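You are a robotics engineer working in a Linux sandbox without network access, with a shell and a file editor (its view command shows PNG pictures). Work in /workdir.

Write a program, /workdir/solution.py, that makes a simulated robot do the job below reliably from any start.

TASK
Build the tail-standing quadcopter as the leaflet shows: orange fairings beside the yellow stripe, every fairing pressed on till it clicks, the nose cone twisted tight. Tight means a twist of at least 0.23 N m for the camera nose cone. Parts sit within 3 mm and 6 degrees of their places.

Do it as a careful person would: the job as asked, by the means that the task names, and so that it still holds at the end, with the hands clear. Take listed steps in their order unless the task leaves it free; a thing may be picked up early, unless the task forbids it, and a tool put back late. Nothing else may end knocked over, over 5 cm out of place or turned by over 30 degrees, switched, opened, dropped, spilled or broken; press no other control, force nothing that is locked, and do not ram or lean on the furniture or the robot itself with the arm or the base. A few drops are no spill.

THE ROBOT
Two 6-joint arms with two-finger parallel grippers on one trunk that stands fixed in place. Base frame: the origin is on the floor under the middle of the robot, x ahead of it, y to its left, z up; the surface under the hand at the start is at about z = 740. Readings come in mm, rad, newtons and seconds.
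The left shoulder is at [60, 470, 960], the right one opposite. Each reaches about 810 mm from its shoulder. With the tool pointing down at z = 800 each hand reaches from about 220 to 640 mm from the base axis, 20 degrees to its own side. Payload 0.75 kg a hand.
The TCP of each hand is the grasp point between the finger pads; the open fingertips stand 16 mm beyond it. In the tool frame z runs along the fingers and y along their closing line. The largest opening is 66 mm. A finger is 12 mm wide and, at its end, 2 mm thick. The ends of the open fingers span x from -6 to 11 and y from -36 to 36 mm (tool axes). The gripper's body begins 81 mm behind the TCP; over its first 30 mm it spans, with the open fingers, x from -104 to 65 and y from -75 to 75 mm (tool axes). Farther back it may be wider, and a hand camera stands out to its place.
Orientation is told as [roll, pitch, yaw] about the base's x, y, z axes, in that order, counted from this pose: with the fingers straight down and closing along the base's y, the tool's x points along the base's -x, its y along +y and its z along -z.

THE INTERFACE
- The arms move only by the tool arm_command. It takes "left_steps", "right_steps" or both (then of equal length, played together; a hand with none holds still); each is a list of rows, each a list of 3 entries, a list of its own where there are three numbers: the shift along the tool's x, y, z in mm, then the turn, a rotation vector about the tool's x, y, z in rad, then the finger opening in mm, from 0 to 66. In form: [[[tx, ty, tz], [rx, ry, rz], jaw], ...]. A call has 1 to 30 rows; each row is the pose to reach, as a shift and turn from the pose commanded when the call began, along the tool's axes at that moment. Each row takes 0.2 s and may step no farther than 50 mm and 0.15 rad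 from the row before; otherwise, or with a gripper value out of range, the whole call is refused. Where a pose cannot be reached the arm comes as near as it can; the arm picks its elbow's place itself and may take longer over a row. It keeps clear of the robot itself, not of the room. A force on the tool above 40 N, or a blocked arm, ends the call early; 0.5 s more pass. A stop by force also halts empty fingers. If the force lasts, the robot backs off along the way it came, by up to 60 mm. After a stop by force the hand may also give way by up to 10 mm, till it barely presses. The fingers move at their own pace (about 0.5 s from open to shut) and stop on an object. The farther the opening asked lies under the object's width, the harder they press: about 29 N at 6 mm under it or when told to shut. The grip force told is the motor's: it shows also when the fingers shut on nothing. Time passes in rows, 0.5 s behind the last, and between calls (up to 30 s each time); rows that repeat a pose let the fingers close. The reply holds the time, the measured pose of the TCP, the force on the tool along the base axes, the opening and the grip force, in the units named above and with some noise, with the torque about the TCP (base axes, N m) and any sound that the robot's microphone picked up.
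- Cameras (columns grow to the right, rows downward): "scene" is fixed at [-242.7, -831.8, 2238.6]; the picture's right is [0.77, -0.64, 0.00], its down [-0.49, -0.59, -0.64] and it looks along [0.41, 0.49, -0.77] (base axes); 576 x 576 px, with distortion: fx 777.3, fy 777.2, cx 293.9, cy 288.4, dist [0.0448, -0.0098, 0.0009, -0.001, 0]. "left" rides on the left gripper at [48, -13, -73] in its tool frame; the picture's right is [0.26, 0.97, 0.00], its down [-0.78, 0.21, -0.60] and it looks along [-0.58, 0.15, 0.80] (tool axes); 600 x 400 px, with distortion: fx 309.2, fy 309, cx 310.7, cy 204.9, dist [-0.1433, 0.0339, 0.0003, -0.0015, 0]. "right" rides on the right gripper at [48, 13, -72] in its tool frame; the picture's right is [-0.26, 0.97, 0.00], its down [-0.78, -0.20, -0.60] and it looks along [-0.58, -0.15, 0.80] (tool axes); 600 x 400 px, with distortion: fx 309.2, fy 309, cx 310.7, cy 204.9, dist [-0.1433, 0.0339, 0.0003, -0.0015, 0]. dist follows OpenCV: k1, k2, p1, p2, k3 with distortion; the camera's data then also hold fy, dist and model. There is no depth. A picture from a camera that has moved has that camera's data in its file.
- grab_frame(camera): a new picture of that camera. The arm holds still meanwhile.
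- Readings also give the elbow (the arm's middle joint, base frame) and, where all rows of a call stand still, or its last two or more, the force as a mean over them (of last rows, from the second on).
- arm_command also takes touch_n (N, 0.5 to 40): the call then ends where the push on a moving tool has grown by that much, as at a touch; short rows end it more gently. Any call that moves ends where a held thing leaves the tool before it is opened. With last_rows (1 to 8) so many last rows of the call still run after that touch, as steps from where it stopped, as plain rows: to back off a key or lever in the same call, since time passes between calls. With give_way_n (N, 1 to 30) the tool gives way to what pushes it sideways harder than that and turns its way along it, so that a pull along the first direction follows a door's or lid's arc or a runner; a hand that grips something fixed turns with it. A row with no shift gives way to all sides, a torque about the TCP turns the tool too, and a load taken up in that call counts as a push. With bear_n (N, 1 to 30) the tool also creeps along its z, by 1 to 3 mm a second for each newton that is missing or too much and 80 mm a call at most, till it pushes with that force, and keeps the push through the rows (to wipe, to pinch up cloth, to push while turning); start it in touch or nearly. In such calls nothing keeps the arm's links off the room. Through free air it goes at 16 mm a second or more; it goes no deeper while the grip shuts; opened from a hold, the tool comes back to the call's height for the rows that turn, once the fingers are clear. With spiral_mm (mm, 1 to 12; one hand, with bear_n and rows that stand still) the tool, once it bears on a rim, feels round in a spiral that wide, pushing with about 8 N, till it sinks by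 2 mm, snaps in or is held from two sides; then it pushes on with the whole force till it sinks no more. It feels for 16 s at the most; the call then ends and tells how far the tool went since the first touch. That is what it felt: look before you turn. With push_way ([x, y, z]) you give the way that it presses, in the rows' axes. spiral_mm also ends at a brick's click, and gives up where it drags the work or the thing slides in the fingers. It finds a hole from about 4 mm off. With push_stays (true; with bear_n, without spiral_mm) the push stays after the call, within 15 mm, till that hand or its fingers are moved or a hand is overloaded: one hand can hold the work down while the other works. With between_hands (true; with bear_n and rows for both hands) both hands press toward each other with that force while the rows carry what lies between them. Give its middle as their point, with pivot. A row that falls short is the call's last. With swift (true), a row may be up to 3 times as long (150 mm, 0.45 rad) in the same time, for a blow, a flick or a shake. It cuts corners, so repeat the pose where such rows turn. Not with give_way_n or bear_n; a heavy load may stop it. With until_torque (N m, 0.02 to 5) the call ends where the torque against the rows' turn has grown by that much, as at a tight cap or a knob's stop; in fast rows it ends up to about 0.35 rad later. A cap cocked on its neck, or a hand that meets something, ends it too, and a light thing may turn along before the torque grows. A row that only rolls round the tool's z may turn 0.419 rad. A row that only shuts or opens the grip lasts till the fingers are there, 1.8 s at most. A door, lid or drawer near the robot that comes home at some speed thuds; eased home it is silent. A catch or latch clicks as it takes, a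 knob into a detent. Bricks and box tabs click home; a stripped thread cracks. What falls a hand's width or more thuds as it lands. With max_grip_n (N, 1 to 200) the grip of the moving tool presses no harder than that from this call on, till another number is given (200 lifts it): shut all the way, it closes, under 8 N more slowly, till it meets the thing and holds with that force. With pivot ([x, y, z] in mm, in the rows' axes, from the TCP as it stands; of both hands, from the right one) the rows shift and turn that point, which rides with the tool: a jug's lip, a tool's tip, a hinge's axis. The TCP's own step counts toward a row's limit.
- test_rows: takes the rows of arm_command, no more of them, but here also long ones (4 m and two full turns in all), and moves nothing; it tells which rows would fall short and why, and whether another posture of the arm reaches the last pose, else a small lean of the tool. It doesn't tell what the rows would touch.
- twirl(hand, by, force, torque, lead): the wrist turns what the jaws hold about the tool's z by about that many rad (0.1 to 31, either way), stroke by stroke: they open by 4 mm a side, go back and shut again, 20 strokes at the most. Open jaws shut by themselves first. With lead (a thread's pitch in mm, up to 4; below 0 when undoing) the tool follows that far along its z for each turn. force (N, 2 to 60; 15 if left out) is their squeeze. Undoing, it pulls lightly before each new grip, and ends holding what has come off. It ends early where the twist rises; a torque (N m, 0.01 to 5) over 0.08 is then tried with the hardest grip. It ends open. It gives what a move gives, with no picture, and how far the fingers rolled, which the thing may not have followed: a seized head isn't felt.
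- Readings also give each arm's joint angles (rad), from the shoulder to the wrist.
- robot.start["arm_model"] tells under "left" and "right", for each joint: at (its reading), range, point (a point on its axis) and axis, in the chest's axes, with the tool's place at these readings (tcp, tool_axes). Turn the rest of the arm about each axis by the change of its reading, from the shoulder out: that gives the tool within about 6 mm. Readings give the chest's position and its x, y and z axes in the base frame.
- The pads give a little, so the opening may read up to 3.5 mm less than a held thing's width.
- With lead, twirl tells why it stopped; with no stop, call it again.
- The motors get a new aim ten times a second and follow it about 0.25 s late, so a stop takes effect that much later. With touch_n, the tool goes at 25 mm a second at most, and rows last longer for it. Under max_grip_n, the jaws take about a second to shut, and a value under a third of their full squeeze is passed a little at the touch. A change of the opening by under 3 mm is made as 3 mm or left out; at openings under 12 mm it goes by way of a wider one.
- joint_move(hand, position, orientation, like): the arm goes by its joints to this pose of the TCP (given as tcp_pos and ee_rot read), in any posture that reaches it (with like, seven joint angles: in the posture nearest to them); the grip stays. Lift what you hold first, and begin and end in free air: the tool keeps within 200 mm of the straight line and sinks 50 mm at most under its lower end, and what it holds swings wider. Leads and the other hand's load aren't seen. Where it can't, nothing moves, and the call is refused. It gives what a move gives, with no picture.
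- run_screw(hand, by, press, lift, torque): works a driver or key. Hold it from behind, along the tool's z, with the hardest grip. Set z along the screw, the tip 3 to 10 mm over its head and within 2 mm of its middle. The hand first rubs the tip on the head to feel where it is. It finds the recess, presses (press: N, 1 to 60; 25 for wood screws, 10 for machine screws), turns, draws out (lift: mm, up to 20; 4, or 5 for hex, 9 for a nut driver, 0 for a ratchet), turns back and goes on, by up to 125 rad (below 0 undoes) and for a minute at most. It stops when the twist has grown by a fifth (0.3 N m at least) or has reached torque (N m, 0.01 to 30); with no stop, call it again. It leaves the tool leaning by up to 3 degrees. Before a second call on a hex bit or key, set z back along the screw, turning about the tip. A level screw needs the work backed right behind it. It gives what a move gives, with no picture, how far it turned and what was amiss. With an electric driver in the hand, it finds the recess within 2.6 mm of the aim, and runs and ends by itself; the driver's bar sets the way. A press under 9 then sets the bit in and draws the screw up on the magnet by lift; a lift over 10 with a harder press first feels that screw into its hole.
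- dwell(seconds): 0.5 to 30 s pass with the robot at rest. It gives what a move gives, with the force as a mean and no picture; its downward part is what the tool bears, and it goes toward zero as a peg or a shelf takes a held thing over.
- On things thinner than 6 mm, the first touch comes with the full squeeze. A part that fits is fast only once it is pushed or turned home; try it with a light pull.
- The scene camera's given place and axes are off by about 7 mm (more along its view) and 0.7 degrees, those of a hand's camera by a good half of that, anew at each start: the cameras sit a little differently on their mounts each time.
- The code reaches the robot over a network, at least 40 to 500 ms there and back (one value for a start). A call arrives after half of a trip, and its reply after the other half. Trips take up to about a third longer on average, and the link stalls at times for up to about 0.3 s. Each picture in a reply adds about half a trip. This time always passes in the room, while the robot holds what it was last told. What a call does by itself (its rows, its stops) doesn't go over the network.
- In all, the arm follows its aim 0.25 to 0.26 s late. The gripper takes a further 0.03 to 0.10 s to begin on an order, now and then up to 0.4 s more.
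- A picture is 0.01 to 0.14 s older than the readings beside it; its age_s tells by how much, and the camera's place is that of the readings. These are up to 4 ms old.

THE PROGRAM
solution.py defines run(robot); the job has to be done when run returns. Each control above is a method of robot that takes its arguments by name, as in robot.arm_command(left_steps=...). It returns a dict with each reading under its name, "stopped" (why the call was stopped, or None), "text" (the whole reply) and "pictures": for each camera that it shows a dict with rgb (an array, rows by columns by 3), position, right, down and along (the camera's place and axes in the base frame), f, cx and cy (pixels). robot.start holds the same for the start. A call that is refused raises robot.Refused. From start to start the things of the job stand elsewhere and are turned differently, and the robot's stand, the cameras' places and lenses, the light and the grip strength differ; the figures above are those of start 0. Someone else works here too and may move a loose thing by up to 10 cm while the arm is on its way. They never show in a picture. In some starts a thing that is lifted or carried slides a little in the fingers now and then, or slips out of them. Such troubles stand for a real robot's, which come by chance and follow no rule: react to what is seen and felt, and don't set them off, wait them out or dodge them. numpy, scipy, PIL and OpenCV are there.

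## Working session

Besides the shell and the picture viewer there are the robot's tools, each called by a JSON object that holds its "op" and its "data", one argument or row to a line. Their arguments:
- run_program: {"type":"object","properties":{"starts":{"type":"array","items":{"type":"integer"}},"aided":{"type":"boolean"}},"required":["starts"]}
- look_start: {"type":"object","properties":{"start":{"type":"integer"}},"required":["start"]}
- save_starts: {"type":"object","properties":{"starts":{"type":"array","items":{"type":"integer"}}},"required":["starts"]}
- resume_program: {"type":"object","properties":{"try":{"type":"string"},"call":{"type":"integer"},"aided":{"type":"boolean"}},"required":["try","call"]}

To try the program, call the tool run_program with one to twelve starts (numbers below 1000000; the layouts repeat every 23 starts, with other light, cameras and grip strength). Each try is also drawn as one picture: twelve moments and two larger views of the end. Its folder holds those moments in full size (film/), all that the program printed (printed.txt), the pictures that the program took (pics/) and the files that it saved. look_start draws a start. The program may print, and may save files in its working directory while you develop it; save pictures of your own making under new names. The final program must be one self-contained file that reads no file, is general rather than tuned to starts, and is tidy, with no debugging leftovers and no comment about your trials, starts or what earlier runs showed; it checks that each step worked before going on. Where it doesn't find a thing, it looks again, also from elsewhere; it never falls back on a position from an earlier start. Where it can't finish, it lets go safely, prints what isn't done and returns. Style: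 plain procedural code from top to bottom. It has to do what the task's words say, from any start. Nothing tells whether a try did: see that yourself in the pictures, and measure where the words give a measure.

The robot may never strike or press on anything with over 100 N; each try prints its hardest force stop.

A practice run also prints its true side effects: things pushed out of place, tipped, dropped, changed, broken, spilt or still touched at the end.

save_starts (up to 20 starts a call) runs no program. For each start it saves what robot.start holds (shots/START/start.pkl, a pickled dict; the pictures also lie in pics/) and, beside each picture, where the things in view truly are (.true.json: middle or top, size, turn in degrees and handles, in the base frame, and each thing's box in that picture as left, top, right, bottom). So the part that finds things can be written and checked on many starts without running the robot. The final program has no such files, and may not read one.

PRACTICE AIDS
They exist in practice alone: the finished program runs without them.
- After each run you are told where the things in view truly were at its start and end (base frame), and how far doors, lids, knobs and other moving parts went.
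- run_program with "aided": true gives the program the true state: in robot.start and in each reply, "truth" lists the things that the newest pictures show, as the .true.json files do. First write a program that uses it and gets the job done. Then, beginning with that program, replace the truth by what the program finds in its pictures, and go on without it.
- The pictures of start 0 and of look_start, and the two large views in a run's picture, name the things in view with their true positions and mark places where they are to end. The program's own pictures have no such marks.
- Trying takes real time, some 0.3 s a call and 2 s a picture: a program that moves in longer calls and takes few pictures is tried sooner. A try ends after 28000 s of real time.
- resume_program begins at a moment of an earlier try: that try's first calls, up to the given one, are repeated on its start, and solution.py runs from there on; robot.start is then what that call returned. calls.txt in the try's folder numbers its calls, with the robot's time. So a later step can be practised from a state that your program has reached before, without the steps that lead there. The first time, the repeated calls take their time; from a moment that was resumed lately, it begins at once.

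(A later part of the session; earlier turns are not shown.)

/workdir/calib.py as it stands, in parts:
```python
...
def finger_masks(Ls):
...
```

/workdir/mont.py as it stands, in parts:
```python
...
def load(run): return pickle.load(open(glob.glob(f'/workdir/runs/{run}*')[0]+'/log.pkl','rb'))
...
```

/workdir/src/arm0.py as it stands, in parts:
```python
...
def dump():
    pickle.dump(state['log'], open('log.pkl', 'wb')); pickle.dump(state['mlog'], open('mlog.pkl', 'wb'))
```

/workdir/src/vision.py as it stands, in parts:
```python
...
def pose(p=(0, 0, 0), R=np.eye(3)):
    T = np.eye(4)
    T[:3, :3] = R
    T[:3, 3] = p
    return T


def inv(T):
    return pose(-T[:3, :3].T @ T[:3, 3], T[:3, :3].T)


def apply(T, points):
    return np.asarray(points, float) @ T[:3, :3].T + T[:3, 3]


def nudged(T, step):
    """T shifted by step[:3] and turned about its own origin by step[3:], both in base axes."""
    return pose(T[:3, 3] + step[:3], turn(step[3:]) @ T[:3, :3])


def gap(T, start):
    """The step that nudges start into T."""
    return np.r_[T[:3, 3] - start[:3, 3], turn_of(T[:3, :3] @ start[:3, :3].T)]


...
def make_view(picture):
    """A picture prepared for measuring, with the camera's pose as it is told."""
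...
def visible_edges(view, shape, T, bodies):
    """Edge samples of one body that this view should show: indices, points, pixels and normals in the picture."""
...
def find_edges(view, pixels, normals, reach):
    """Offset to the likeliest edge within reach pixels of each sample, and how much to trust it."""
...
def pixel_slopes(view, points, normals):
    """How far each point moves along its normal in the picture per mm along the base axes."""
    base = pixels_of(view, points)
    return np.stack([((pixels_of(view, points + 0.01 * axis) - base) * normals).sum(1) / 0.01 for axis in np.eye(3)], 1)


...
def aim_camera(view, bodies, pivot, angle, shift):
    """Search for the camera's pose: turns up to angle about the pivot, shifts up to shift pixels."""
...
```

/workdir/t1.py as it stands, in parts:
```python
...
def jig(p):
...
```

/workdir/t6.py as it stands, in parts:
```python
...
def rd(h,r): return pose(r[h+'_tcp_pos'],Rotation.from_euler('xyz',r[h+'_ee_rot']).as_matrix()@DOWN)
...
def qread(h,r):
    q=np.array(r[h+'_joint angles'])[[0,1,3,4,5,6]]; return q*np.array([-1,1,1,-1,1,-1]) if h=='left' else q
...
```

```bash
cd /workdir && cat src/arm0.py && cat src/e4.py && cat dev.py calib.py mont.py crop.py
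```

```text
import pickle, time
np.set_printoptions(suppress=True, precision=2, linewidth=200)
HANDS = ('left', 'right')
DOWN = np.diag([-1.0, 1.0, -1.0])
SHOULDER = {'left': np.array([60.0, 470.0, 960.0]), 'right': np.array([60.0, -470.0, 960.0])}
UPPER_ARM, FOREARM, HAND_LENGTH, ELBOW_OFFSET = 305.85, 300.0, 199.75, 0.19595
state = dict(mlog=[], log=[])
arms = {}

def forward(hand, q):
    base = Rz(q[0])
    forearm = base @ Ry(q[1] + q[2])
    R = forearm @ Rz(q[3]) @ Ry(q[4]) @ Rz(q[5])
    elbow = SHOULDER[hand] + base @ Ry(q[1] + ELBOW_OFFSET)[:, 2] * UPPER_ARM
    return pose(elbow + forearm[:, 2] * FOREARM + R[:, 2] * HAND_LENGTH, R)

def joints_for(hand, T, reach=604.0):
    wrist = T[:3, 3] - HAND_LENGTH * T[:3, 2] - SHOULDER[hand]
    span = np.linalg.norm(wrist)
    if not 200 < span < reach:
        return None
    bend = np.arccos((span ** 2 - UPPER_ARM ** 2 - FOREARM ** 2) / (2 * UPPER_ARM * FOREARM))
    rise = np.arctan2(np.hypot(*wrist[:2]), wrist[2]) - np.arctan2(FOREARM * np.sin(bend), UPPER_ARM + FOREARM * np.cos(bend))
    base = np.arctan2(wrist[1], wrist[0])
    M = (Rz(base) @ Ry(rise + bend)).T @ T[:3, :3]
    q = np.array([base, rise - ELBOW_OFFSET, bend + ELBOW_OFFSET, np.arctan2(M[1, 2], M[0, 2]),
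                  np.arccos(np.clip(M[2, 2], -1, 1)), np.arctan2(M[2, 1], -M[2, 0])])
    return q if q[1] < 1.2 and q[4] < 2.17 and abs(q[3]) < 3.0 and abs(q[5]) < 3.0 else None

def reading(hand):
    reply = state['reply']
    return pose(reply[hand + '_tcp_pos'], Rotation.from_euler('xyz', reply[hand + '_ee_rot']).as_matrix() @ DOWN)

def leaning(az, ln, roll=0.):
    return Rz(np.radians(az)) @ Ry(-np.radians(ln)) @ DOWN @ Rz(np.radians(roll))

def begin(robot):
    state.update(robot=robot, reply=robot.start)
    for hand in HANDS:
        q = joints_for(hand, reading(hand))
        arms[hand] = dict(aim=reading(hand), jaw=66.0, q=q, way=np.zeros(6), edges=np.array([[-4, -22, -10, -6, -8, -7], [4, 7, 12, 6, 2, 7]]) / 1000)

def play(hand, poses, **options):
    arm = arms[hand]
    for first in range(0, len(poses), 22):
        part = poses[first:first + 22]
        steps = [inv(arm['aim']) @ T for T in part]
        rows = [[S[:3, 3].tolist(), turn_of(S[:3, :3]).tolist(), float(arm['jaw'])] for S in steps]
        reply = state['robot'].arm_command(**{hand + '_steps': rows}, **options)
        state['reply'] = reply
        arm['aim'] = part[-1]
        state['mlog'].append(dict(h=hand, cmd=arm['aim'], n=len(rows), r={k: v for k, v in reply.items() if k not in ('truth', 'pictures', 'text')}))
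        ex = [l for l in reply['text'].split('\n') if not l.startswith(('left_', 'right_', 'chest', 'clock')) and 'joints allow' not in l]
        if ex or reply['stopped']: print('   !!', reply['stopped'], ex)

def joint_path(hand, q0, q1, step=45, rstep=0.14):
    n = 1
    while True:
        P = [forward(hand, q0 + (q1 - q0) * k / n) for k in range(n + 1)]
        if all(np.linalg.norm(gap(a, b)[:3]) < step and np.linalg.norm(gap(a, b)[3:]) < rstep for a, b in zip(P, P[1:])): return P[1:]
        n += 1

def drive(hand, goal, hold=1, dead=0.0004):
    arm = arms[hand]
    q1 = joints_for(hand, goal); q = joints_for(hand, reading(hand), 605.8)
    if q1 is None: print('unreachable', goal[:3, 3]); return False
    e = q1 - q
    lag = np.where(e > dead, arm['edges'][1], np.where(e < -dead, arm['edges'][0], arm['edges'].mean(0)))
    P = joint_path(hand, joints_for(hand, arm['aim'], 605.8), q1 + lag)
    play(hand, P + P[-1:] * hold)
    now = joints_for(hand, reading(hand), 605.8)
    seen = q1 + lag - now; moved = now - q
    for j in range(6):
        if abs(e[j]) > dead:
            s = int(e[j] > 0); change = seen[j] - arm['edges'][s, j]
            arm['edges'][s, j] += change * (1 if abs(e[j]) < 0.05 else 0.5)
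    state['mlog'][-1].update(goal=goal, e=e, after=q1 - now, lag=seen)
    return True

def snap(c, tag=''):
    r = state['robot'].grab_frame(camera=c)
    state['log'].append(dict(tag=tag, cam=c, r=r, state={k: v for k, v in state['reply'].items() if k not in ('truth', 'pictures', 'arm_model')}))
def dump():
    pickle.dump(state['log'], open('log.pkl', 'wb')); pickle.dump(state['mlog'], open('mlog.pkl', 'wb'))
def run(robot):
    begin(robot)
    drive('right', pose([330, -400, 1010], leaning(20, 10)))
    h = 'left'
    T = pose([480, 45, 950], leaning(-45, 40)); drive(h, T); q = joints_for(h, T)
    for j, st in enumerate([0.7, 1.5, 1.5, 1, 1, 1]):
        for k in list(range(1, 16)) + list(range(14, -21, -1)) + [-10, 0]:
            play(h, [forward(h, q + np.eye(6)[j] * st * k / 1000)]); state['mlog'][-1]['tag'] = j
    dump()
import numpy as np, cv2, pickle, glob, time, json, sys, itertools
from scipy.spatial.transform import Rotation
from scipy.spatial import ConvexHull
from scipy.optimize import least_squares
np.set_printoptions(suppress=True, precision=2, linewidth=200)
exec(open('/workdir/src/vision.py').read())
from mont import load, mont, gam
def overlay(view,bodies,scale=3,box=None,g=0.6,flip=True,colors=[(255,0,0),(0,255,0),(255,255,0),(0,255,255),(255,0,255)]):
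    im=gam(view['rgb'].astype(np.uint8),g)
    im=cv2.resize(im,None,fx=scale,fy=scale,interpolation=cv2.INTER_CUBIC)
    for i,(s,T) in enumerate(bodies):
        _,_,uv,n=visible_edges(view,s,T,bodies)
        for u in uv:
            p=((u+0.5)*scale-0.5).round().astype(int); cv2.circle(im,(int(p[0]),int(p[1])),1 if scale>=3 else 0,colors[i%len(colors)],-1)
    if flip: im=im[::-1,::-1]
    if box is not None:
        cx,cy,w,h=box; im=im[int((cy-h/2)*scale):int((cy+h/2)*scale),int((cx-w/2)*scale):int((cx+w/2)*scale)]
    return np.ascontiguousarray(im)
from dev import *
def finger_masks(Ls):
    M={}
    for c in ('left','right'):
        ims=[e['r']['pictures'][c]['rgb'].astype(np.float32).mean(2) for L in Ls for e in L if e['cam']==c]
        if not ims: continue
        m=(np.percentile(ims,85,axis=0)<62).astype(np.uint8)
        m=cv2.morphologyEx(m,cv2.MORPH_OPEN,np.ones((3,3)))
        M[c]=cv2.dilate(m,np.ones((9,9)))==0
    return M
def calib(views,build,P,free,reaches,prior=(5,0.05),verbose=True,sig=0.5,pprior=3.):
    """views: each has 'B' = pose of the body; fits camera poses and params"""
    for reach,fp in reaches:
        s=build(P); fr=free if fp else []
        S2=[build({**P,k:P[k]+0.01}) for k in fr]
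        n=len(fr)+6*len(views); H=np.zeros((n,n)); g=np.zeros(n); st=[]
        for i,v in enumerate(views):
            T=v['B']; keep,pts,uv,nr=visible_edges(v,s,T,[(s,T)]+v.get('others',[]))
            off,w=find_edges(v,uv,nr,reach)
            W=apply(T,pts); sl=pixel_slopes(v,W,nr); eye=apply(inv(T),v['T'][:3,3])
            J=np.zeros((len(W),n)); o=len(fr)+6*i
            J[:,o:o+3]=-sl; J[:,o+3:o+6]=-np.cross(W-v['T'][:3,3],sl)
            for j,s2 in enumerate(S2):
                p2=edges_seen_from(s2,eye)[0]
                if len(p2)!=len(edges_seen_from(s,eye)[0]): continue
                d=(p2[keep]-pts)/0.01; d[np.linalg.norm(d,axis=1)>20]=0
                J[:,j]=((d@T[:3,:3].T)*sl).sum(1)
            st.append((J,off,w,o))
        x=np.zeros(n)
        for it in range(6):
            H=np.zeros((n,n)); g=np.zeros(n); c=max(sig,reach/(1.5+it))
            for v,(J,off,w,o) in zip(views,st):
                r=off-J@x; ww=w/(1+(r/c)**2)**2/c**2/4
                H+=J.T@(J*ww[:,None]); g+=J.T@(ww*off)
                pr=1/np.repeat(prior,3)**2; H[o:o+6,o:o+6]+=np.diag(pr); g[o:o+6]-=pr*gap(v['T'],v['told'])
            H[:len(fr),:len(fr)]+=np.eye(len(fr))/pprior**2
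            x=np.linalg.solve(H,g)
        for j,k in enumerate(fr): P[k]+=x[j]
        q=[]
        for v,(J,off,w,o) in zip(views,st):
            v['T']=nudged(v['T'],x[o:o+6]); r=off-J@x; q.append(((np.abs(r)<0.6)*w).sum()/w.sum())
    if verbose:
        print(np.array(q)); sd=np.sqrt(np.diag(np.linalg.inv(H)))
        print({k:round(float(P[k]),2) for k in P})
    return P
import sys, pickle, numpy as np, cv2, glob
# usage: mont.py rundir out cols scale idx...
def load(run): return pickle.load(open(glob.glob(f'/workdir/runs/{run}*')[0]+'/log.pkl','rb'))
def mont(ims,out,cols,scale=1):
    ims=[cv2.resize(i,None,fx=scale,fy=scale,interpolation=cv2.INTER_CUBIC if scale>1 else cv2.INTER_AREA) if scale!=1 else i for i in ims]
    H=max(i.shape[0] for i in ims); W=max(i.shape[1] for i in ims)
    rows=(len(ims)+cols-1)//cols
    M=np.zeros((rows*H,cols*W,3),np.uint8)
    for k,i in enumerate(ims): M[k//cols*H:k//cols*H+i.shape[0],k%cols*W:k%cols*W+i.shape[1]]=i
    cv2.imwrite(out,M[...,::-1])
def gam(i,g=0.6): return (255*(i/255.)**g).astype(np.uint8)
if __name__=='__main__':
    L=load(sys.argv[1]); g=float(sys.argv[4]); idx=[int(a) for a in sys.argv[5:]] or range(len(L))
    ims=[]
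    for k in idx:
        i=gam(L[k]['r']['pictures'][L[k]['cam']]['rgb'],g)
        if L[k]['cam']!='scene': i=i[::-1,::-1]
        i=i.copy(); cv2.putText(i,f"{k} {L[k]['tag']}",(5,15),0,0.5,(255,255,0),1); ims.append(i)
    mont(ims,'/workdir/v/a.png',int(sys.argv[2]),float(sys.argv[3]))
import sys
from mont import *
# crop.py run cols scale gamma cx cy w h idx...
L=load(sys.argv[1]); cols=int(sys.argv[2]); sc=float(sys.argv[3]); g=float(sys.argv[4]); cx,cy,w,h=map(int,sys.argv[5:9]); ims=[]
for k in map(int,sys.argv[9:]):
    i=gam(L[k]['r']['pictures'][L[k]['cam']]['rgb'],g)[::-1,::-1]
    i=cv2.resize(i[cy-h//2:cy+h//2,cx-w//2:cx+w//2],None,fx=sc,fy=sc,interpolation=cv2.INTER_CUBIC)
    cv2.putText(i,f"{k} {L[k]['tag']}",(5,15),0,0.5,(255,255,0),1); ims.append(i)
mont(ims,'/workdir/v/a.png',cols)
```

```bash
cd /workdir && cat t1.py t4.py t6.py; ls runs shots start0/pics; cat start0/pics/000_scene.json | head -50; python3 -c "
import pickle
s=pickle.load(open('shots/0/start.pkl','rb'))
print(s.keys()); print(s['arm_model']); print(s['text'][:1500])"
```

```text
from dev import *
def jig(p):
    s=new_shape()
    add_arc(s,p['Rp'],p['zp'],step=4)
    add_lathe(s,[(p['Rb'],p['zb']),(p['Rb'],p['zs'])]); add_lathe(s,[(p['Rs'],p['zs']),(p['Rs'],p['zt']-p['ch']),(p['Rs']-p['ch'],p['zt'])])
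    for k in range(4):
        T=pose(R=Rz(np.pi/4+k*np.pi/2))
        for sg in (-1,1):
            add_box(s,(p['px0'],p['px1']),sorted((sg*p['py0'],sg*p['py1'])),(p['zp'],p['pz']),T,step=2.5,foot=False)
        n=p['neck']/2; h=p['head']/2; Rt=p['Rs']-p['ch']
        xo=np.sqrt(Rt**2-n*n); xb=np.sqrt(p['Rb']**2-n*n)
        add_lines(s,[(x,y,p['zt']) for x,y in [(xo,-n),(p['s1'],-n),(p['s1'],-h),(p['s0'],-h),(p['s0'],h),(p['s1'],h),(p['s1'],n),(xo,n)]],T,step=1.2)
        add_lines(s,[(p['bay']/2,-p['bay']/2,p['zt']),(p['bay']/2,p['bay']/2,p['zt'])],T)
        for sg in (-1,1): add_lines(s,[(xb,sg*n,p['zs']),(xb,sg*n,p['zw'])],T)
        a=np.arcsin(n/Rt); add_arc(s,Rt,p['zt'],T,a,np.pi/2-a)
        a=np.arcsin(n/p['Rb']); add_arc(s,p['Rb'],p['zs'],T,a,np.pi/2-a)
        add_arc(s,p['sr'],p['zp']+p['sh'],pose(Rz(k*np.pi/2)@[p['sd'],0,0]))
    add_lines(s,[(-p['yx'],-p['yw'],p['y0']),(-p['yx'],p['yw'],p['y0']),(-p['yx'],p['yw'],p['y1']),(-p['yx'],-p['yw'],p['y1'])],closed=True)
    return s
P=dict(Rp=100,zp=6,Rb=28,zb=66,zs=131,Rs=25,zt=137,ch=0.6,px0=85,px1=98,py0=12,py1=17,pz=67,neck=7,head=13.5,s0=17.5,s1=22.5,bay=29.5,zw=67,sr=1.3,sh=1,sd=85,yx=28,yw=7,y0=73,y1=125)
if __name__=='__main__':
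    L=load('005'); ims=[]
    for k in [0,2,4,18,20,5]:
        v=make_view(L[k]['r']['pictures'][L[k]['cam']])
        ims.append(overlay(v,[(jig(P),pose([525,0,740]))],1.0*2,(300,200,450,400)))
    mont(ims,'v/a.png',3,0.66)
from calib import *
def wing(p):
    s=new_shape(); h=p['w']/2; n=p['nw']/2; H=64.
    add_lines(s,[(x,y,H) for x,y in [(p['x1'],-n),(p['t'],-n),(p['t'],-h),(0,-h),(0,h),(p['t'],h),(p['t'],n),(p['x1'],n)]],step=1.2)
    for x in (0,p['t']):
        for y in (-h,h): add_lines(s,[(x,y,p['zc']),(x,y,H)])
    add_lines(s,[(p['c'],-h+p['c'],p['z0']),(p['c'],h-p['c'],p['z0'])],step=1.2)
    add_hull(s,[(x,y,z) for x in (0,p['t']) for y in (-h,h) for z in (p['zc'],H)])
    add_hull(s,[(x,y,z) for x in (p['t'],p['x1']) for y in (-n,n) for z in (0,H)])
    a=np.arange(128)*np.pi/64; u=np.cos(a); th=np.sin(a)*(1+p['a']*u)
    root=np.c_[p['x1']+0*a,p['tr']/2*th,p['r0']+(p['r1']-p['r0'])/2*(1+u)]; tip=np.c_[p['x2']+0*a,p['tt']/2*th,p['t0']+(p['t1']-p['t0'])/2*(1+u)]
    add_loft(s,root,tip)
    add_lines(s,root[::4],closed=True,step=9); add_lines(s,tip[::4],closed=True,step=9)
    T=pose((p['xr'],0,0))
    add_lathe(s,[(p['Ro'],0),(p['Ro'],p['h'])],T); add_arc(s,p['Ro'],p['h'],T); add_arc(s,p['Ri'],p['h'],T); add_arc(s,p['Ro2'],0.3,T)
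    return s
P=dict(w=11.2,nw=5.2,t=4.4,x1=10.3,zc=3,c=0.5,z0=0,a=0,tr=10,tt=9,r0=0,r1=64,t0=0,t1=33,x2=58,xr=73.5,Ro=16.5,Ro2=16.5,Ri=11,h=12)
if __name__=='__main__':
    L=load('005'); M=pickle.load(open('masks0.pkl','rb'))
    B=pose([404,320,740],Rz(np.radians(-17)))@pose([-45,0,0]); V=[]
    for e in L[6:18]:
        v=make_view(e['r']['pictures'][e['cam']]); v['free']=M[e['cam']]; v['B']=B; V.append(v)
        tcp=np.array(e['state']['left_tcp_pos'])
        v['T']=pose(tcp)@pose(R=turn(np.radians([0.3,-1.7,-3.1])))@pose(-tcp)@v['T']
        v['T']=aim_camera(v,[(wing(P),B)],tcp,0.035,24)[0]; v['told']=v['T'].copy()
    free=list(P)
    calib(V,wing,P,free,[(6,0),(5,0),(4,0),(4,1),(4,1),(3,1),(3,1),(2,1),(2,1),(1.5,1),(1.5,1)])
    for v,e in zip(V,L[6:18]):
        d=gap(v['T'],make_view(e['r']['pictures'][e['cam']])['told']); print(d[:3],np.degrees(d[3:]))
    mont([overlay(V[k],[(wing(P),B)],3,(290,255,220,200)) for k in [1,2,4,6,9,10]],'v/a.png',3)
from dev import *
exec(open('src/arm0.py').read())
def rd(h,r): return pose(r[h+'_tcp_pos'],Rotation.from_euler('xyz',r[h+'_ee_rot']).as_matrix()@DOWN)
def jac(h,q):
    T=forward(h,q); return np.array([gap(forward(h,q+1e-5*e),T)/1e-5 for e in np.eye(6)]).T
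def qread(h,r):
    q=np.array(r[h+'_joint angles'])[[0,1,3,4,5,6]]; return q*np.array([-1,1,1,-1,1,-1]) if h=='left' else q
def plot(panels,cols,out='v/a.png',W=420,H=330):
    ims=[]
    for title,series in panels:
        im=np.full((H,W,3),255,np.uint8); X=np.concatenate([s[0] for s in series]); Y=np.concatenate([s[1] for s in series])
        x0,x1,y0,y1=X.min(),X.max(),Y.min(),Y.max(); f=lambda x,y:(int(30+(x-x0)/(x1-x0+1e-9)*(W-40)),int(H-20-(y-y0)/(y1-y0+1e-9)*(H-40)))
        cv2.line(im,f(x0,0),f(x1,0),(200,200,200)); cv2.line(im,f(0,y0),f(0,y1),(200,200,200))
        for s,c in zip(series,[(220,0,0),(0,150,0),(0,0,230),(0,0,0),(230,140,0),(160,0,160)]):
            for x,y in zip(s[0],s[1]): cv2.circle(im,f(x,y),2,c,-1)
            if len(s)>2: cv2.polylines(im,[np.array([f(x,y) for x,y in zip(s[0],s[1])])],False,c)
        cv2.putText(im,f'{title} x[{x0:.1f},{x1:.1f}] y[{y0:.1f},{y1:.1f}]',(5,14),0,0.45,(0,0,0),1); ims.append(im)
    mont(ims,out,cols)
if __name__=='__main__':
    PA=[[] for j in range(6)]; PB=[[] for j in range(6)]
    for run,h in [('006_start0','left'),('006_start0','right'),('006_start10','left')]:
        ML=[m for m in pickle.load(open(f'runs/{run}/mlog.pkl','rb')) if m['h']==h]
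        D=[]
        for a,b in zip(ML,ML[1:]):
            if 'e' not in b or np.abs(b['e']).max()>0.04: continue
            q0=joints_for(h,rd(h,a['r'])); q1=joints_for(h,rd(h,b['r'])); qc=joints_for(h,b['cmd'],605.8)
            J=jac(h,q1); tau=J.T@np.r_[np.array(b['r'][h+'_wrist_force'])/1000,b['r'][h+'_moment']]
            D.append((qc-q0,q1-q0,qc-q1,tau/1000))
        D=np.array(D)*1000
        for j in range(6): PA[j].append((D[:,0,j],D[:,1,j])); PB[j].append((D[:,2,j],D[:,3,j]))
    plot([(f'j{j} moved vs cmd-q0',PA[j]) for j in range(6)]+[(f'j{j} tau vs lag',PB[j]) for j in range(6)],3)
runs:
002_start1
004_start0
005_start0
006_start0
006_start10
006_start3
007_start0

shots:
0
1
10
11
12
13
14
15
16
17
18
19
2
20
21
22
23
24
26
3
4
5
6
7
8
9

start0/pics:
000_left.json
000_left.png
000_right.json
000_right.png
000_scene.json
000_scene.png
{"position": [-242.7, -831.8, 2238.6], "right": [0.769, -0.6393, 0.0], "down": [-0.4905, -0.59, -0.6414], "along": [0.41, 0.4932, -0.7672], "f": 777.3, "cx": 293.9, "cy": 288.4, "fy": 777.2, "dist": [0.0448, -0.0098, 0.0009, -0.001, 0], "model": "radial", "age_s": 0.021}dict_keys(['stopped', 'text', 'clock', 'left_tcp_pos', 'left_ee_rot', 'left_wrist_force', 'left_moment', 'left_gripper_width', 'left_grasp_force', 'left_joint angles', 'left_elbow', 'right_tcp_pos', 'right_ee_rot', 'right_wrist_force', 'right_moment', 'right_gripper_width', 'right_grasp_force', 'right_joint angles', 'right_elbow', 'chest position', 'chest axes', 'pictures', 'arm_model'])
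{'left': {'at': [0.90635, 0.29688, 0.0, 1.31772, 0.00087, 1.54846, 0.90199], 'range': [[-3.05433, 3.05433], [-1.81514, 1.22173], [0.0, 0.0], [0.03491, 3.10669], [-3.05433, 3.05433], [-1.8326, 2.19911], [-3.05433, 3.05433]], 'point': [[60.0, 470.0, -48.0], [60.0, 470.0, 0.0], [60.0, 470.0, 0.0], [149.2, 356.1, 269.5], [272.4, 198.8, 260.7], [334.0, 120.1, 256.3], [332.6, 121.9, 151.6]], 'axis': [[0.0, 0.0, -1.0], [0.7872, 0.6166, 0.0], [0.0, 0.0, 0.0], [0.7872, 0.6166, 0.0], [-0.616, 0.7865, 0.0437], [0.7872, 0.6167, -0.0008], [0.0138, -0.0163, 0.9998]], 'slides': [False, False, False, False, False, False, False], 'tcp': [331.4, 123.4, 56.6], 'tool_axes': [[-0.9999, 0.0034, 0.013], [0.0037, 0.9999, 0.0163], [-0.013, 0.0163, -0.9998]]}, 'right': {'at': [0.70633, 0.12305, 0.0, 1.5584, 0.00105, 1.48056, 0.7011], 'range': [[-3.05433, 3.05433], [-1.81514, 1.22173], [0.0, 0.0], [0.03491, 3.10669], [-3.05433, 3.05433], [-1.8326, 2.19911], [-3.05433, 3.05433]], 'point': [[60.0, -470.0, -48.1], [60.0, -470.0, 0.0], [60.0, -470.0, 0.0], [133.0, -407.7, 290.4], [284.2, -278.7, 268.3], [359.8, -214.2, 257.2], [358.1, -215.5, 152.5]], 'axis': [[0.0, 0.0, 1.0], [-0.649, 0.7608, 0.0], [0.0, 0.0, 0.0], [-0.649, 0.7608, 0.0], [0.7561, 0.645, -0.1106], [-0.6489, 0.7608, 0.001], [-0.0163, -0.0125, -0.9998]], 'slides': [False, False, False, False, False, False, False], 'tcp': [356.6, -216.7, 57.5], 'tool_axes': [[-0.9999, -0.0042, 0.0155], [-0.0044, 0.9999, -0.0125], [-0.0155, -0.0125, -0.9998]]}}
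clock: 0.0
left_tcp_pos: [331.4, 123.2, 1016.4]
left_ee_rot: [0.016, 0.013, -0.004]
left_wrist_force: [-0.2, 0.6, -0.6]
left_moment: [-0.05, 0.02, 0.06]
left_gripper_width: 66.0
left_grasp_force: 0.0
left_joint angles: [0.906, 0.297, 0.0, 1.318, 0.0, 1.548, 0.902]
left_elbow: [148.9, 356.0, 1229.0]
right_tcp_pos: [356.6, -216.8, 1017.4]
right_ee_rot: [-0.012, 0.016, 0.004]
right_wrist_force: [-0.9, -0.9, -0.5]
right_moment: [-0.05, -0.03, -0.01]
right_gripper_width: 66.0
right_grasp_force: 0.1
right_joint angles: [0.707, 0.124, 0.0, 1.559, 0.002, 1.48, 0.702]
right_elbow: [133.1, -408.1, 1250.1]
chest position: [-0.1, 0.1, 960.0]
chest axes: [[1.0, 0.0, 0.0], [0.0, 1.0, 0.0], [0.0, 0.0, 1.0]]
```

View /workdir/start0/pics/000_scene.png

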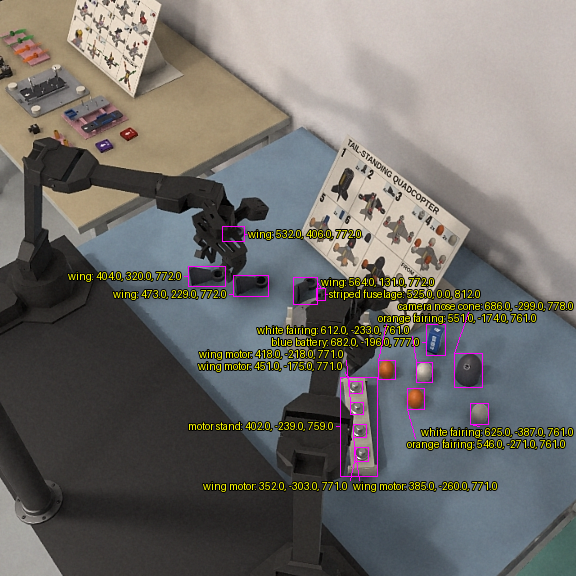

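```bash
cd /workdir && python3 mont.py 005 3 0.8 0.6 0 3 6 10 14 18 22 26 28
```

```text
(no output)
```

View /workdir/v/a.png

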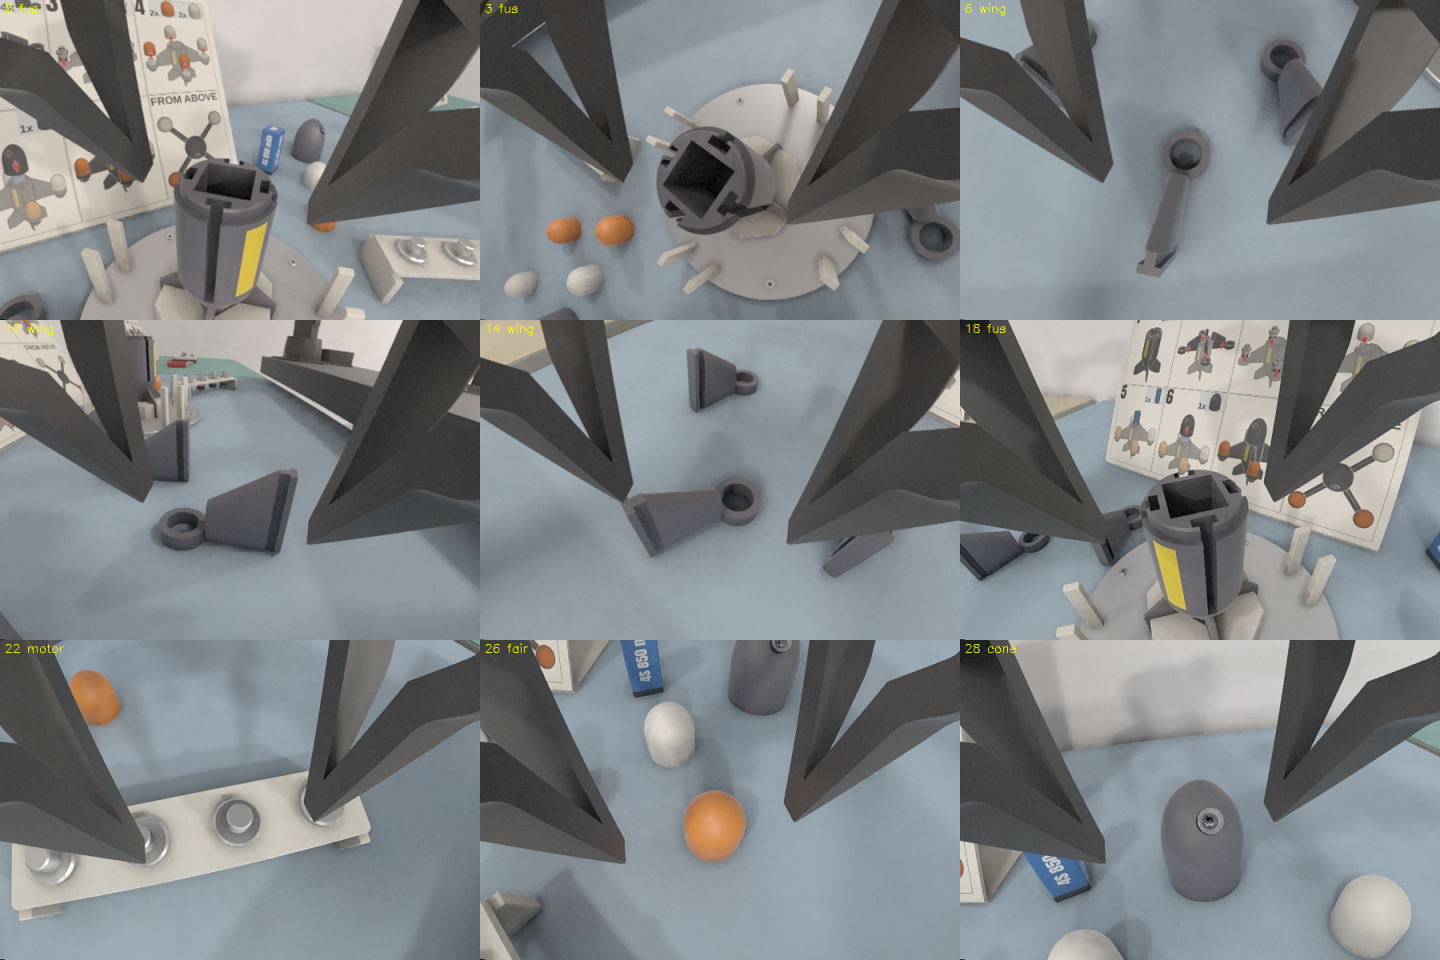

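```bash
cd /workdir && cat shots/0/pics/*scene*.true.json | head -c 1500; echo; python3 -c "
from dev import *
L=load('006_start0')
for i,e in enumerate(L): print(i,e['cam'],e['tag'],np.array(e['state'][e['cam']+'_tcp_pos']) if e['cam']!='scene' else '', np.degrees(e['state'][e['cam']+'_ee_rot']).round(0) if e['cam']!='scene' else '', e['state'][e['cam']+'_gripper_width'] if e['cam']!='scene' else '')
" | head -70
```

```text
{"time_s": 0.0, "things": [{"name": "wing", "centre": [564.0, 131.0, 772.0], "size": [90.0, 33.0, 64.0], "yaw": 19.0, "tilt": 0, "foot_top_z": [740.0, 804.0], "box": [293, 277, 317, 304]}, {"name": "wing motor", "centre": [451.0, -175.0, 771.0], "size": [28.0, 28.0, 49.0], "yaw": -38.0, "tilt": 0, "foot_top_z": [747.0, 796.0], "box": [349, 381, 362, 393]}, {"name": "wing", "centre": [473.0, 229.0, 772.0], "size": [90.0, 33.0, 64.0], "yaw": -7.0, "tilt": 0, "foot_top_z": [740.0, 804.0], "box": [233, 275, 268, 296]}, {"name": "wing motor", "centre": [418.0, -218.0, 771.0], "size": [28.0, 28.0, 49.0], "yaw": -38.0, "tilt": 0, "foot_top_z": [747.0, 796.0], "box": [350, 402, 363, 414]}, {"name": "wing", "centre": [404.0, 320.0, 772.0], "size": [90.0, 33.0, 64.0], "yaw": -17.0, "tilt": 0, "foot_top_z": [740.0, 804.0], "box": [188, 266, 225, 286]}, {"name": "wing motor", "centre": [385.0, -260.0, 771.0], "size": [28.0, 28.0, 49.0], "yaw": -38.0, "tilt": 0, "foot_top_z": [747.0, 796.0], "box": [353, 424, 366, 437]}, {"name": "wing", "centre": [532.0, 406.0, 772.0], "size": [90.0, 33.0, 64.0], "yaw": -8.0, "tilt": 0, "foot_top_z": [740.0, 804.0], "box": [222, 226, 244, 241]}, {"name": "wing motor", "centre": [352.0, -303.0, 771.0], "size": [28.0, 28.0, 49.0], "yaw": -38.0, "tilt": 0, "foot_top_z": [747.0, 796.0], "box": [354, 447, 368, 461]}, {"name": "blue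 battery", "centre": [682.0, -196.0, 777.0], "size": [28.0, 28.0, 74.0], "yaw": -67.0, "tilt": 0, "foot_top_z": [740.0, 814.0], "b
0 left jaw [ 468.7  249.2 1020.3] [ -1. -60.   1.] 66.0
1 left jaw [ 468.6  248.2 1019.6] [ -1. -60.   1.] 50.1
2 left jaw [ 468.5  249.4 1019.3] [ -1. -60.   1.] 35.0
3 left jaw [ 468.6  249.  1019.4] [ -1. -60.   1.] 20.0
4 left jaw [ 468.9  248.1 1019.7] [ -1. -60.   1.] 8.1
5 left jaw [ 468.7  249.5 1019.1] [ -1. -60.   1.] 0.0
6 left jig [506.5  20.4 908.2] [-10. -44. -37.] 66.0
7 left jig [500.6   6.9 951.5] [-11. -28.  -2.] 66.0
8 left jig [411.2  11.3 987. ] [-15. -27.   3.] 66.0
9 left jig [406.2  61.1 940.2] [ 12. -46. -50.] 66.0
10 left jig [450.   76.1 967.3] [ 15. -24. -78.] 66.0
11 left jig [497.6  25.5 932.3] [-29. -33.  15.] 66.0
12 left jig [484.2  73.9 940.7] [  36.  -32. -133.] 66.0
13 left jig [501.9  69.6 961.1] [  20.  -18. -124.] 66.0
14 left jig [490.5 106.8 985. ] [  30.  -23. -140.] 66.0
15 left jig [463.   38.6 994. ] [  8. -12. -66.] 66.0
16 left jig [505.8  56.4 924.3] [-33. -33. -30.] 66.0
17 left jig [454.2  31.9 994.9] [ 17. -17. -80.] 66.0
18 left jig [525.2  17.3 949.2] [-19. -23. -17.] 66.0
19 left jig [461.4  69.4 986. ] [  28.  -17. -121.] 66.0
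20 left jig [454.7  12.2 953.3] [ 26. -20. -80.] 66.0
21 left jig [489.9  54.7 949.8] [-16. -22. -41.] 66.0
22 left small [457.9  67.8 911. ] [  0. -40. -45.] 66.0
23 left small [461.7  70.5 910.6] [  1. -40. -46.] 66.0
24 left small [458.4  67.8 909.6] [  1. -40. -46.] 66.0
25 left small [455.1  64.5 910.4] [  1. -40. -46.] 66.0
26 left small [458.6  68.5 909.9] [  2. -40. -47.] 66.0
27 left small [458.5  69.5 915.5] [  0. -40. -45.] 66.0
28 left small [459.   68.8 909.6] [  1. -40. -46.] 66.0
29 left small [458.1  67.8 905.1] [  0. -40. -45.] 66.0
30 left small [460.6  64.1 910.3] [  0. -40. -46.] 66.0
31 left small [458.4  67.9 910. ] [  0. -40. -45.] 66.0
32 right jaw [ 468.6 -248.5 1020.7] [  0. -60.   0.] 66.0
33 right jaw [ 469.4 -248.3 1020.9] [  0. -60.   0.] 50.1
34 right jaw [ 469.4 -248.1 1020.8] [  0. -60.  -0.] 35.0
35 right jaw [ 469.3 -247.9 1020.7] [  1. -60.  -0.] 20.0
36 right jaw [ 469.7 -247.9 1021.7] [  1. -60.  -1.] 8.1
37 right jaw [ 469.  -247.6 1020.6] [  1. -60.  -1.] 0.0
38 right jig [ 443.8    8.  1010.9] [ 17. -14. -25.] 66.0
39 right jig [499.  -24.4 950.7] [  6. -19.  48.] 66.0
40 right jig [503.4   5.1 921.7] [-14. -19. 102.] 66.0
41 right jig [418.6 -33.4 928.4] [-34. -44.  73.] 66.0
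42 right jig [506.7  -8.4 933.5] [-12. -34.  90.] 66.0
43 right jig [493.7 -17.3 930.9] [ -1. -21.  44.] 66.0
44 right jig [ 473.7  -22.5 1006.9] [ 13. -17.  14.] 66.0
45 right jig [493.  -23.9 933.7] [-16. -29.  93.] 66.0
46 right jig [434.7  -2.2 942.8] [  6. -52.   4.] 66.0
47 right jig [ 447.4    0.4 1025.9] [ -3. -30.  28.] 66.0
48 right jig [539.4 -20.1 925.2] [ 26. -27.  21.] 66.0
49 right jig [484.5 -74.3 976. ] [ 36. -26.  12.] 66.0
50 right jig [472.8 -10.4 952. ] [  4. -30.  20.] 66.0
51 right jig [469.2 -22.6 938.3] [  9. -30.  19.] 66.0
52 right jig [483.1 -10.4 932. ] [ 20. -25. -14.] 66.0
53 right jig [466.7 -97.  976.5] [-32. -28. 124.] 66.0
54 right small [458.  -67.9 909.7] [  0. -40.  45.] 66.0
55 right small [454.9 -66.  908.4] [ -0. -40.  45.] 66.0
56 right small [458.1 -68.4 909.5] [ -1. -40.  46.] 66.0
57 right small [460.3 -69.6 910.7] [  0. -40.  45.] 66.0
58 right small [458.6 -68.2 909.7] [  0. -40.  45.] 66.0
59 right small [457.7 -67.3 914.6] [  1. -40.  44.] 66.0
60 right small [457.5 -66.7 910.2] [  0. -40.  45.] 66.0
61 right small [457.1 -67.2 904.5] [  1. -40.  45.] 66.0
62 right small [460.8 -64.5 909.8] [  0. -40.  45.] 66.0
63 right small [458.2 -66.6 910.5] [  1. -40.  45.] 66.0
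```

```bash
cd /workdir && cat >> src/vision.py <<'EOF'


def edge_terms(view, shape, T, bodies, reach):
    """For one body in one view: offsets of the edges found, their weights, and their slopes by a nudge of the body."""
    _, points, pixels, normals = visible_edges(view, shape, T, bodies)
    if len(points) < 6:
        return np.zeros((0, 6)), np.zeros(0), np.zeros(0)
    offsets, weights = find_edges(view, pixels, normals, reach)
    points = apply(T, points)
    slopes = pixel_slopes(view, points, normals)
    return np.c_[slopes, np.cross(points - T[:3, 3], slopes)], offsets, weights


def match(views, shape, T, spread, others=(), reaches=(5, 4, 3, 2, 1.5), guess=None):
    """The pose that lays a body's edges on those of the pictures, what they tell of it, and the share that fits.

    spread is the covariance of the nudge that may lead from the guess to the true pose."""
    guess = T if guess is None else guess
    belief = np.linalg.inv(spread)
    for reach in reaches:
        terms = [edge_terms(view, shape, T, [(shape, T)] + list(others), reach) for view in views]
        J, offsets, weights = (np.concatenate(part) for part in zip(*terms))
        step, misfit, known = np.zeros(6), offsets, np.zeros((6, 6))
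        for k in range(5):
            width = max(0.6, reach / (1 + 0.7 * k))
            trust = weights / (1 + (misfit / width) ** 2) ** 2 / width ** 2
            known = J.T @ (J * trust[:, None])
            step = np.linalg.solve(known + belief, J.T @ (trust * offsets) - belief @ gap(T, guess))
            misfit = offsets - J @ step
        T = nudged(T, step)
    good = (weights * (np.abs(misfit) < 0.7)).sum()
    return dict(T=T, known=known, share=good / max(len(weights), 1), count=good)


def spread_of(shift, angle):
    return np.diag(np.r_[np.ones(3) * shift, np.ones(3) * angle] ** 2)
EOF
cat > k1.py <<'EOF'
from t6 import *
from t1 import jig
from calib import finger_masks
P=pickle.load(open('jig.pkl','rb')); S=jig(P)
M=pickle.load(open('masks0.pkl','rb'))
out={}
for st in (0,3,10):
    L=load(f'006_start{st}'); B=pose([525,-100 if st==3 else 0,740])
    M=finger_masks([[e for e in L if e['tag']=='jig']])
    for i,e in enumerate(L):
        if e['tag']=='jaw': continue
        t0=time.time()
        h=e['cam']; v=make_view(e['r']['pictures'][h]); v['free']=M[h]
        tcp=rd(h,e['state'])
        c=aim_camera(v,[(S,B)],tcp[:3,3],0.07,36); t1=time.time()
        best=None
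        for T in c:
            v['T']=T; m=match([v],S,B,spread_of(8,0.06),reaches=(6,5,4,3,2,1.5)); 
            m['cam']=B@inv(m['T'])@T
            if best is None or m['count']>best['count']: best=m
        d=gap(best['cam'],v['told'])
        out[st,i]=dict(h=h,tag=e['tag'],tcp=tcp,told=v['told'],cam=best['cam'],share=best['share'],count=best['count'],known=best['known'],B=B,Tm=best['T'],q=qread(h,e['state']))
        print(st,i,h,e['tag'],'%.2f %d'%(best['share'],best['count']),d[:3],np.degrees(d[3:]),'%.1f %.1f'%(t1-t0,time.time()-t1),flush=True)
pickle.dump(out,open('k1.pkl','wb'))
EOF
python3 k1.py > k1.txt; awk 'NR%2==0' k1.txt | head -80
```

```text
Traceback (most recent call last):
  File "/workdir/k1.py", line 4, in <module>
    P=pickle.load(open('jig.pkl','rb')); S=jig(P)
                                           ~~~^^^
  File "/workdir/t1.py", line 4, in jig
    add_arc(s,p['Rp'],p['zp'],step=4)
              ~^^^^^^
TypeError: tuple indices must be integers or slices, not str
```

```bash
cd /workdir && sed -i "s/P=pickle.load(open('jig.pkl','rb')); S/P=pickle.load(open('jig.pkl','rb'))[0]; S/" k1.py && python3 k1.py > k1.txt; awk 'NR%2==0' k1.txt | head -80
```

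```text
0 7 left jig 0.76 649 [-1.64 -0.87 -0.35] [ 0.71 -1.31 -3.26] 0.4 0.1
0 9 left jig 0.70 687 [-3.04 -2.36  0.41] [ 1.3  -1.49 -2.9 ] 0.4 0.1
0 11 left jig 0.73 542 [-2.31 -1.48  0.43] [ 1.12 -1.61 -3.  ] 0.4 0.1
0 13 left jig 0.72 710 [-1.02 -1.89  0.4 ] [-0.08 -2.44 -2.7 ] 0.4 0.1
0 15 left jig 0.78 818 [-1.63 -1.17 -1.  ] [-0.05 -1.22 -3.31] 0.4 0.1
0 17 left jig 0.83 729 [-1.41 -1.7   0.23] [ 0.44 -1.51 -3.22] 0.5 0.1
0 19 left jig 0.78 638 [-0.76 -1.99  0.62] [ 0.29 -2.57 -2.66] 0.6 0.1
0 21 left jig 0.76 723 [-1.51 -1.01 -0.76] [-0.21 -2.33 -2.74] 0.6 0.1
0 23 left small 0.75 756 [-1.21 -1.15  0.24] [ 0.79 -2.36 -2.64] 0.5 0.1
0 25 left small 0.74 729 [-1.27 -1.35  0.64] [ 0.77 -2.28 -2.69] 0.6 0.1
0 27 left small 0.79 791 [-1.25 -1.22  0.29] [ 0.81 -2.29 -2.71] 0.6 0.1
0 29 left small 0.75 777 [-1.16 -1.05  0.18] [ 0.78 -2.35 -2.71] 0.6 0.1
0 31 left small 0.76 770 [-1.08 -0.9   0.19] [ 0.79 -2.34 -2.7 ] 0.5 0.1
0 39 right jig 0.83 794 [-0.08  3.4  -5.81] [ 0.23 -1.18 -0.14] 0.5 0.1
0 41 right jig 0.75 600 [ 0.28  3.92 -3.43] [ 0.15 -0.57  1.51] 0.5 0.1
0 43 right jig 0.83 804 [ 0.56  3.06 -5.49] [ 0.3  -1.27  0.1 ] 0.5 0.1
0 45 right jig 0.82 626 [ 0.82  4.78 -3.9 ] [ 0.17 -0.8   0.18] 0.5 0.1
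0 47 right jig 0.81 654 [ 0.26  3.05 -4.73] [ 0.3  -1.45  0.29] 0.6 0.1
0 49 right jig 0.76 700 [-0.5   4.04 -5.47] [-0.14 -1.2  -0.4 ] 0.5 0.1
0 51 right jig 0.82 803 [-0.05  2.87 -5.06] [ 0.24 -1.42  0.33] 0.5 0.1
0 53 right jig 0.83 687 [ 0.3   4.75 -2.8 ] [-0.27 -0.54  0.13] 0.6 0.1
0 55 right small 0.77 782 [ 0.54  3.47 -4.14] [ 0.35 -1.23  0.51] 0.5 0.1
0 57 right small 0.79 805 [ 0.39  3.56 -4.1 ] [ 0.3  -1.26  0.47] 0.6 0.1
0 59 right small 0.79 792 [ 0.65  3.38 -4.17] [ 0.28 -1.2   0.49] 0.5 0.1
0 61 right small 0.79 819 [ 0.49  3.48 -4.22] [ 0.3  -1.22  0.5 ] 0.5 0.1
0 63 right small 0.79 801 [ 0.67  3.4  -4.28] [ 0.31 -1.24  0.5 ] 0.5 0.1
3 7 left jig 0.71 435 [9.36 7.6  5.41] [-2.39  0.78  1.47] 0.5 0.1
3 9 left jig 0.81 746 [4.48 1.13 3.28] [-2.63  1.1   0.23] 0.5 0.1
3 11 left jig 0.54 238 [14.19  5.08 11.7 ] [-2.68  0.7  -0.14] 0.5 0.1
3 13 left jig 0.74 519 [10.15  6.74  6.08] [-3.02  0.24  1.68] 0.5 0.1
3 15 left jig 0.80 502 [ 2.03 -0.36  4.53] [-3.19  0.48  0.44] 0.5 0.1
3 17 left jig 0.54 176 [18.66  9.64  7.03] [-3.57  1.13  0.97] 0.5 0.0
3 19 left jig 0.74 527 [2.81 2.39 0.99] [-1.28  2.08  0.36] 0.5 0.1
3 21 left jig 0.82 678 [5.99 2.66 3.88] [-2.74  0.94  0.25] 0.6 0.1
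3 23 left small 0.76 721 [7.7  6.22 4.73] [-2.24  0.88  1.73] 0.5 0.1
3 25 left small 0.76 743 [7.57 6.26 4.88] [-2.21  0.95  1.64] 0.5 0.1
3 27 left small 0.76 726 [7.36 6.3  4.78] [-2.26  0.92  1.64] 0.5 0.1
3 29 left small 0.79 798 [7.81 6.05 4.75] [-2.22  0.93  1.73] 0.6 0.1
3 31 left small 0.75 724 [7.55 6.15 5.01] [-2.24  0.9   1.71] 0.6 0.1
3 39 right jig 0.84 583 [-3.14  2.97  0.13] [-1.52 -2.1   1.94] 0.6 0.1
3 41 right jig 0.72 569 [-3.32  5.27 -0.4 ] [-0.65 -2.19  2.31] 0.5 0.1
3 43 right jig 0.81 747 [-3.9   4.81 -0.76] [-0.44 -1.85  1.78] 0.5 0.1
3 45 right jig 0.81 718 [-3.96  5.25 -1.  ] [-0.61 -2.17  2.36] 0.5 0.1
3 47 right jig 0.46 385 [-7.76 13.37  1.62] [-1.42 -1.4   1.13] 0.6 0.1
3 49 right jig 0.81 730 [-3.9   5.33 -0.63] [-0.52 -2.06  2.31] 0.6 0.1
3 51 right jig 0.34 194 [-7.19 15.35 -2.66] [-2.82 -2.35  0.33] 0.6 0.1
3 53 right jig 0.81 759 [-4.27  4.76 -0.97] [-0.49 -2.    2.12] 0.6 0.1
3 55 right small 0.70 621 [-4.21  6.19  0.09] [-0.76 -2.24  2.62] 0.6 0.1
3 57 right small 0.77 696 [-4.18  6.2   0.05] [-0.81 -2.23  2.57] 0.6 0.1
3 59 right small 0.74 639 [-4.03  5.94  0.1 ] [-0.78 -2.25  2.57] 0.5 0.1
3 61 right small 0.74 668 [-4.22  6.11 -0.07] [-0.76 -2.19  2.57] 0.6 0.1
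3 63 right small 0.73 634 [-4.04  6.34  0.03] [-0.78 -2.27  2.58] 0.5 0.1
10 7 left jig 0.28 200 [  0.64 -18.26  11.42] [ 3.38 -2.01 -1.  ] 0.5 0.1
10 9 left jig 0.75 727 [ -8.67 -15.54   5.06] [ 2.49 -4.39 -6.37] 0.5 0.1
10 11 left jig 0.19 149 [ -1.28 -12.39   9.9 ] [-1.31 -0.78 -1.46] 0.5 0.1
10 13 left jig 0.66 698 [ -4.59 -13.08   2.96] [ 3.63 -5.62 -3.25] 0.5 0.1
10 15 left jig 0.81 929 [ -2.57 -11.89   1.16] [ 2.83 -5.16 -2.54] 0.5 0.1
10 17 left jig 0.82 716 [ -2.52 -13.25   4.59] [ 2.93 -5.55 -3.32] 0.5 0.1
10 19 left jig 0.76 676 [ -4.17 -13.72   4.17] [ 3.33 -5.9  -3.87] 0.5 0.1
10 21 left jig 0.75 755 [-2.55 -9.84 -3.6 ] [ 3.54 -5.3  -3.45] 0.5 0.1
10 23 left small 0.79 782 [ -5.05 -12.58   2.16] [ 2.94 -5.16 -5.59] 0.5 0.1
10 25 left small 0.77 772 [ -4.97 -12.8    2.28] [ 2.89 -5.17 -5.68] 0.5 0.1
10 27 left small 0.78 763 [ -4.55 -12.34   2.6 ] [ 2.98 -5.22 -5.55] 0.5 0.1
10 29 left small 0.76 765 [ -4.89 -12.78   2.21] [ 2.85 -5.18 -5.67] 0.8 0.1
10 31 left small 0.78 774 [ -4.88 -12.35   2.06] [ 2.94 -5.22 -5.56] 0.5 0.1
10 39 right jig 0.84 798 [ 4.88 -7.83  8.92] [ 2.63  4.34 -1.06] 0.5 0.1
10 41 right jig 0.70 591 [  7.82 -13.82   1.3 ] [ 1.64  2.99 -5.47] 0.5 0.1
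10 43 right jig 0.79 735 [ 4.66 -7.32  7.39] [ 2.36  4.49 -1.93] 0.5 0.1
10 45 right jig 0.78 543 [ 2.98 -8.67  4.83] [ 2.77  4.3  -2.3 ] 0.5 0.1
10 47 right jig 0.79 724 [ 4.66 -7.78  5.61] [ 1.84  4.75 -1.6 ] 0.5 0.1
10 49 right jig 0.79 673 [ 8.07 -9.58 12.55] [ 3.76  4.01 -2.03] 0.5 0.1
10 51 right jig 0.81 765 [ 6.43 -7.83  6.62] [ 2.16  4.57 -2.95] 0.4 0.1
10 53 right jig 0.78 583 [ 2.32 -9.5   4.04] [ 3.61  3.7  -2.5 ] 0.4 0.1
10 55 right small 0.74 745 [ 4.83 -9.14  4.58] [ 2.31  4.02 -3.95] 0.5 0.1
10 57 right small 0.75 737 [ 4.85 -8.87  4.84] [ 2.38  4.05 -3.93] 0.5 0.1
10 59 right small 0.75 743 [ 4.77 -8.88  4.96] [ 2.38  4.08 -3.89] 0.5 0.1
10 61 right small 0.75 734 [ 4.99 -9.5   4.49] [ 2.31  4.07 -4.01] 0.5 0.1
10 63 right small 0.74 746 [ 5.16 -8.99  5.08] [ 2.35  4.17 -3.97] 0.5 0.1
```

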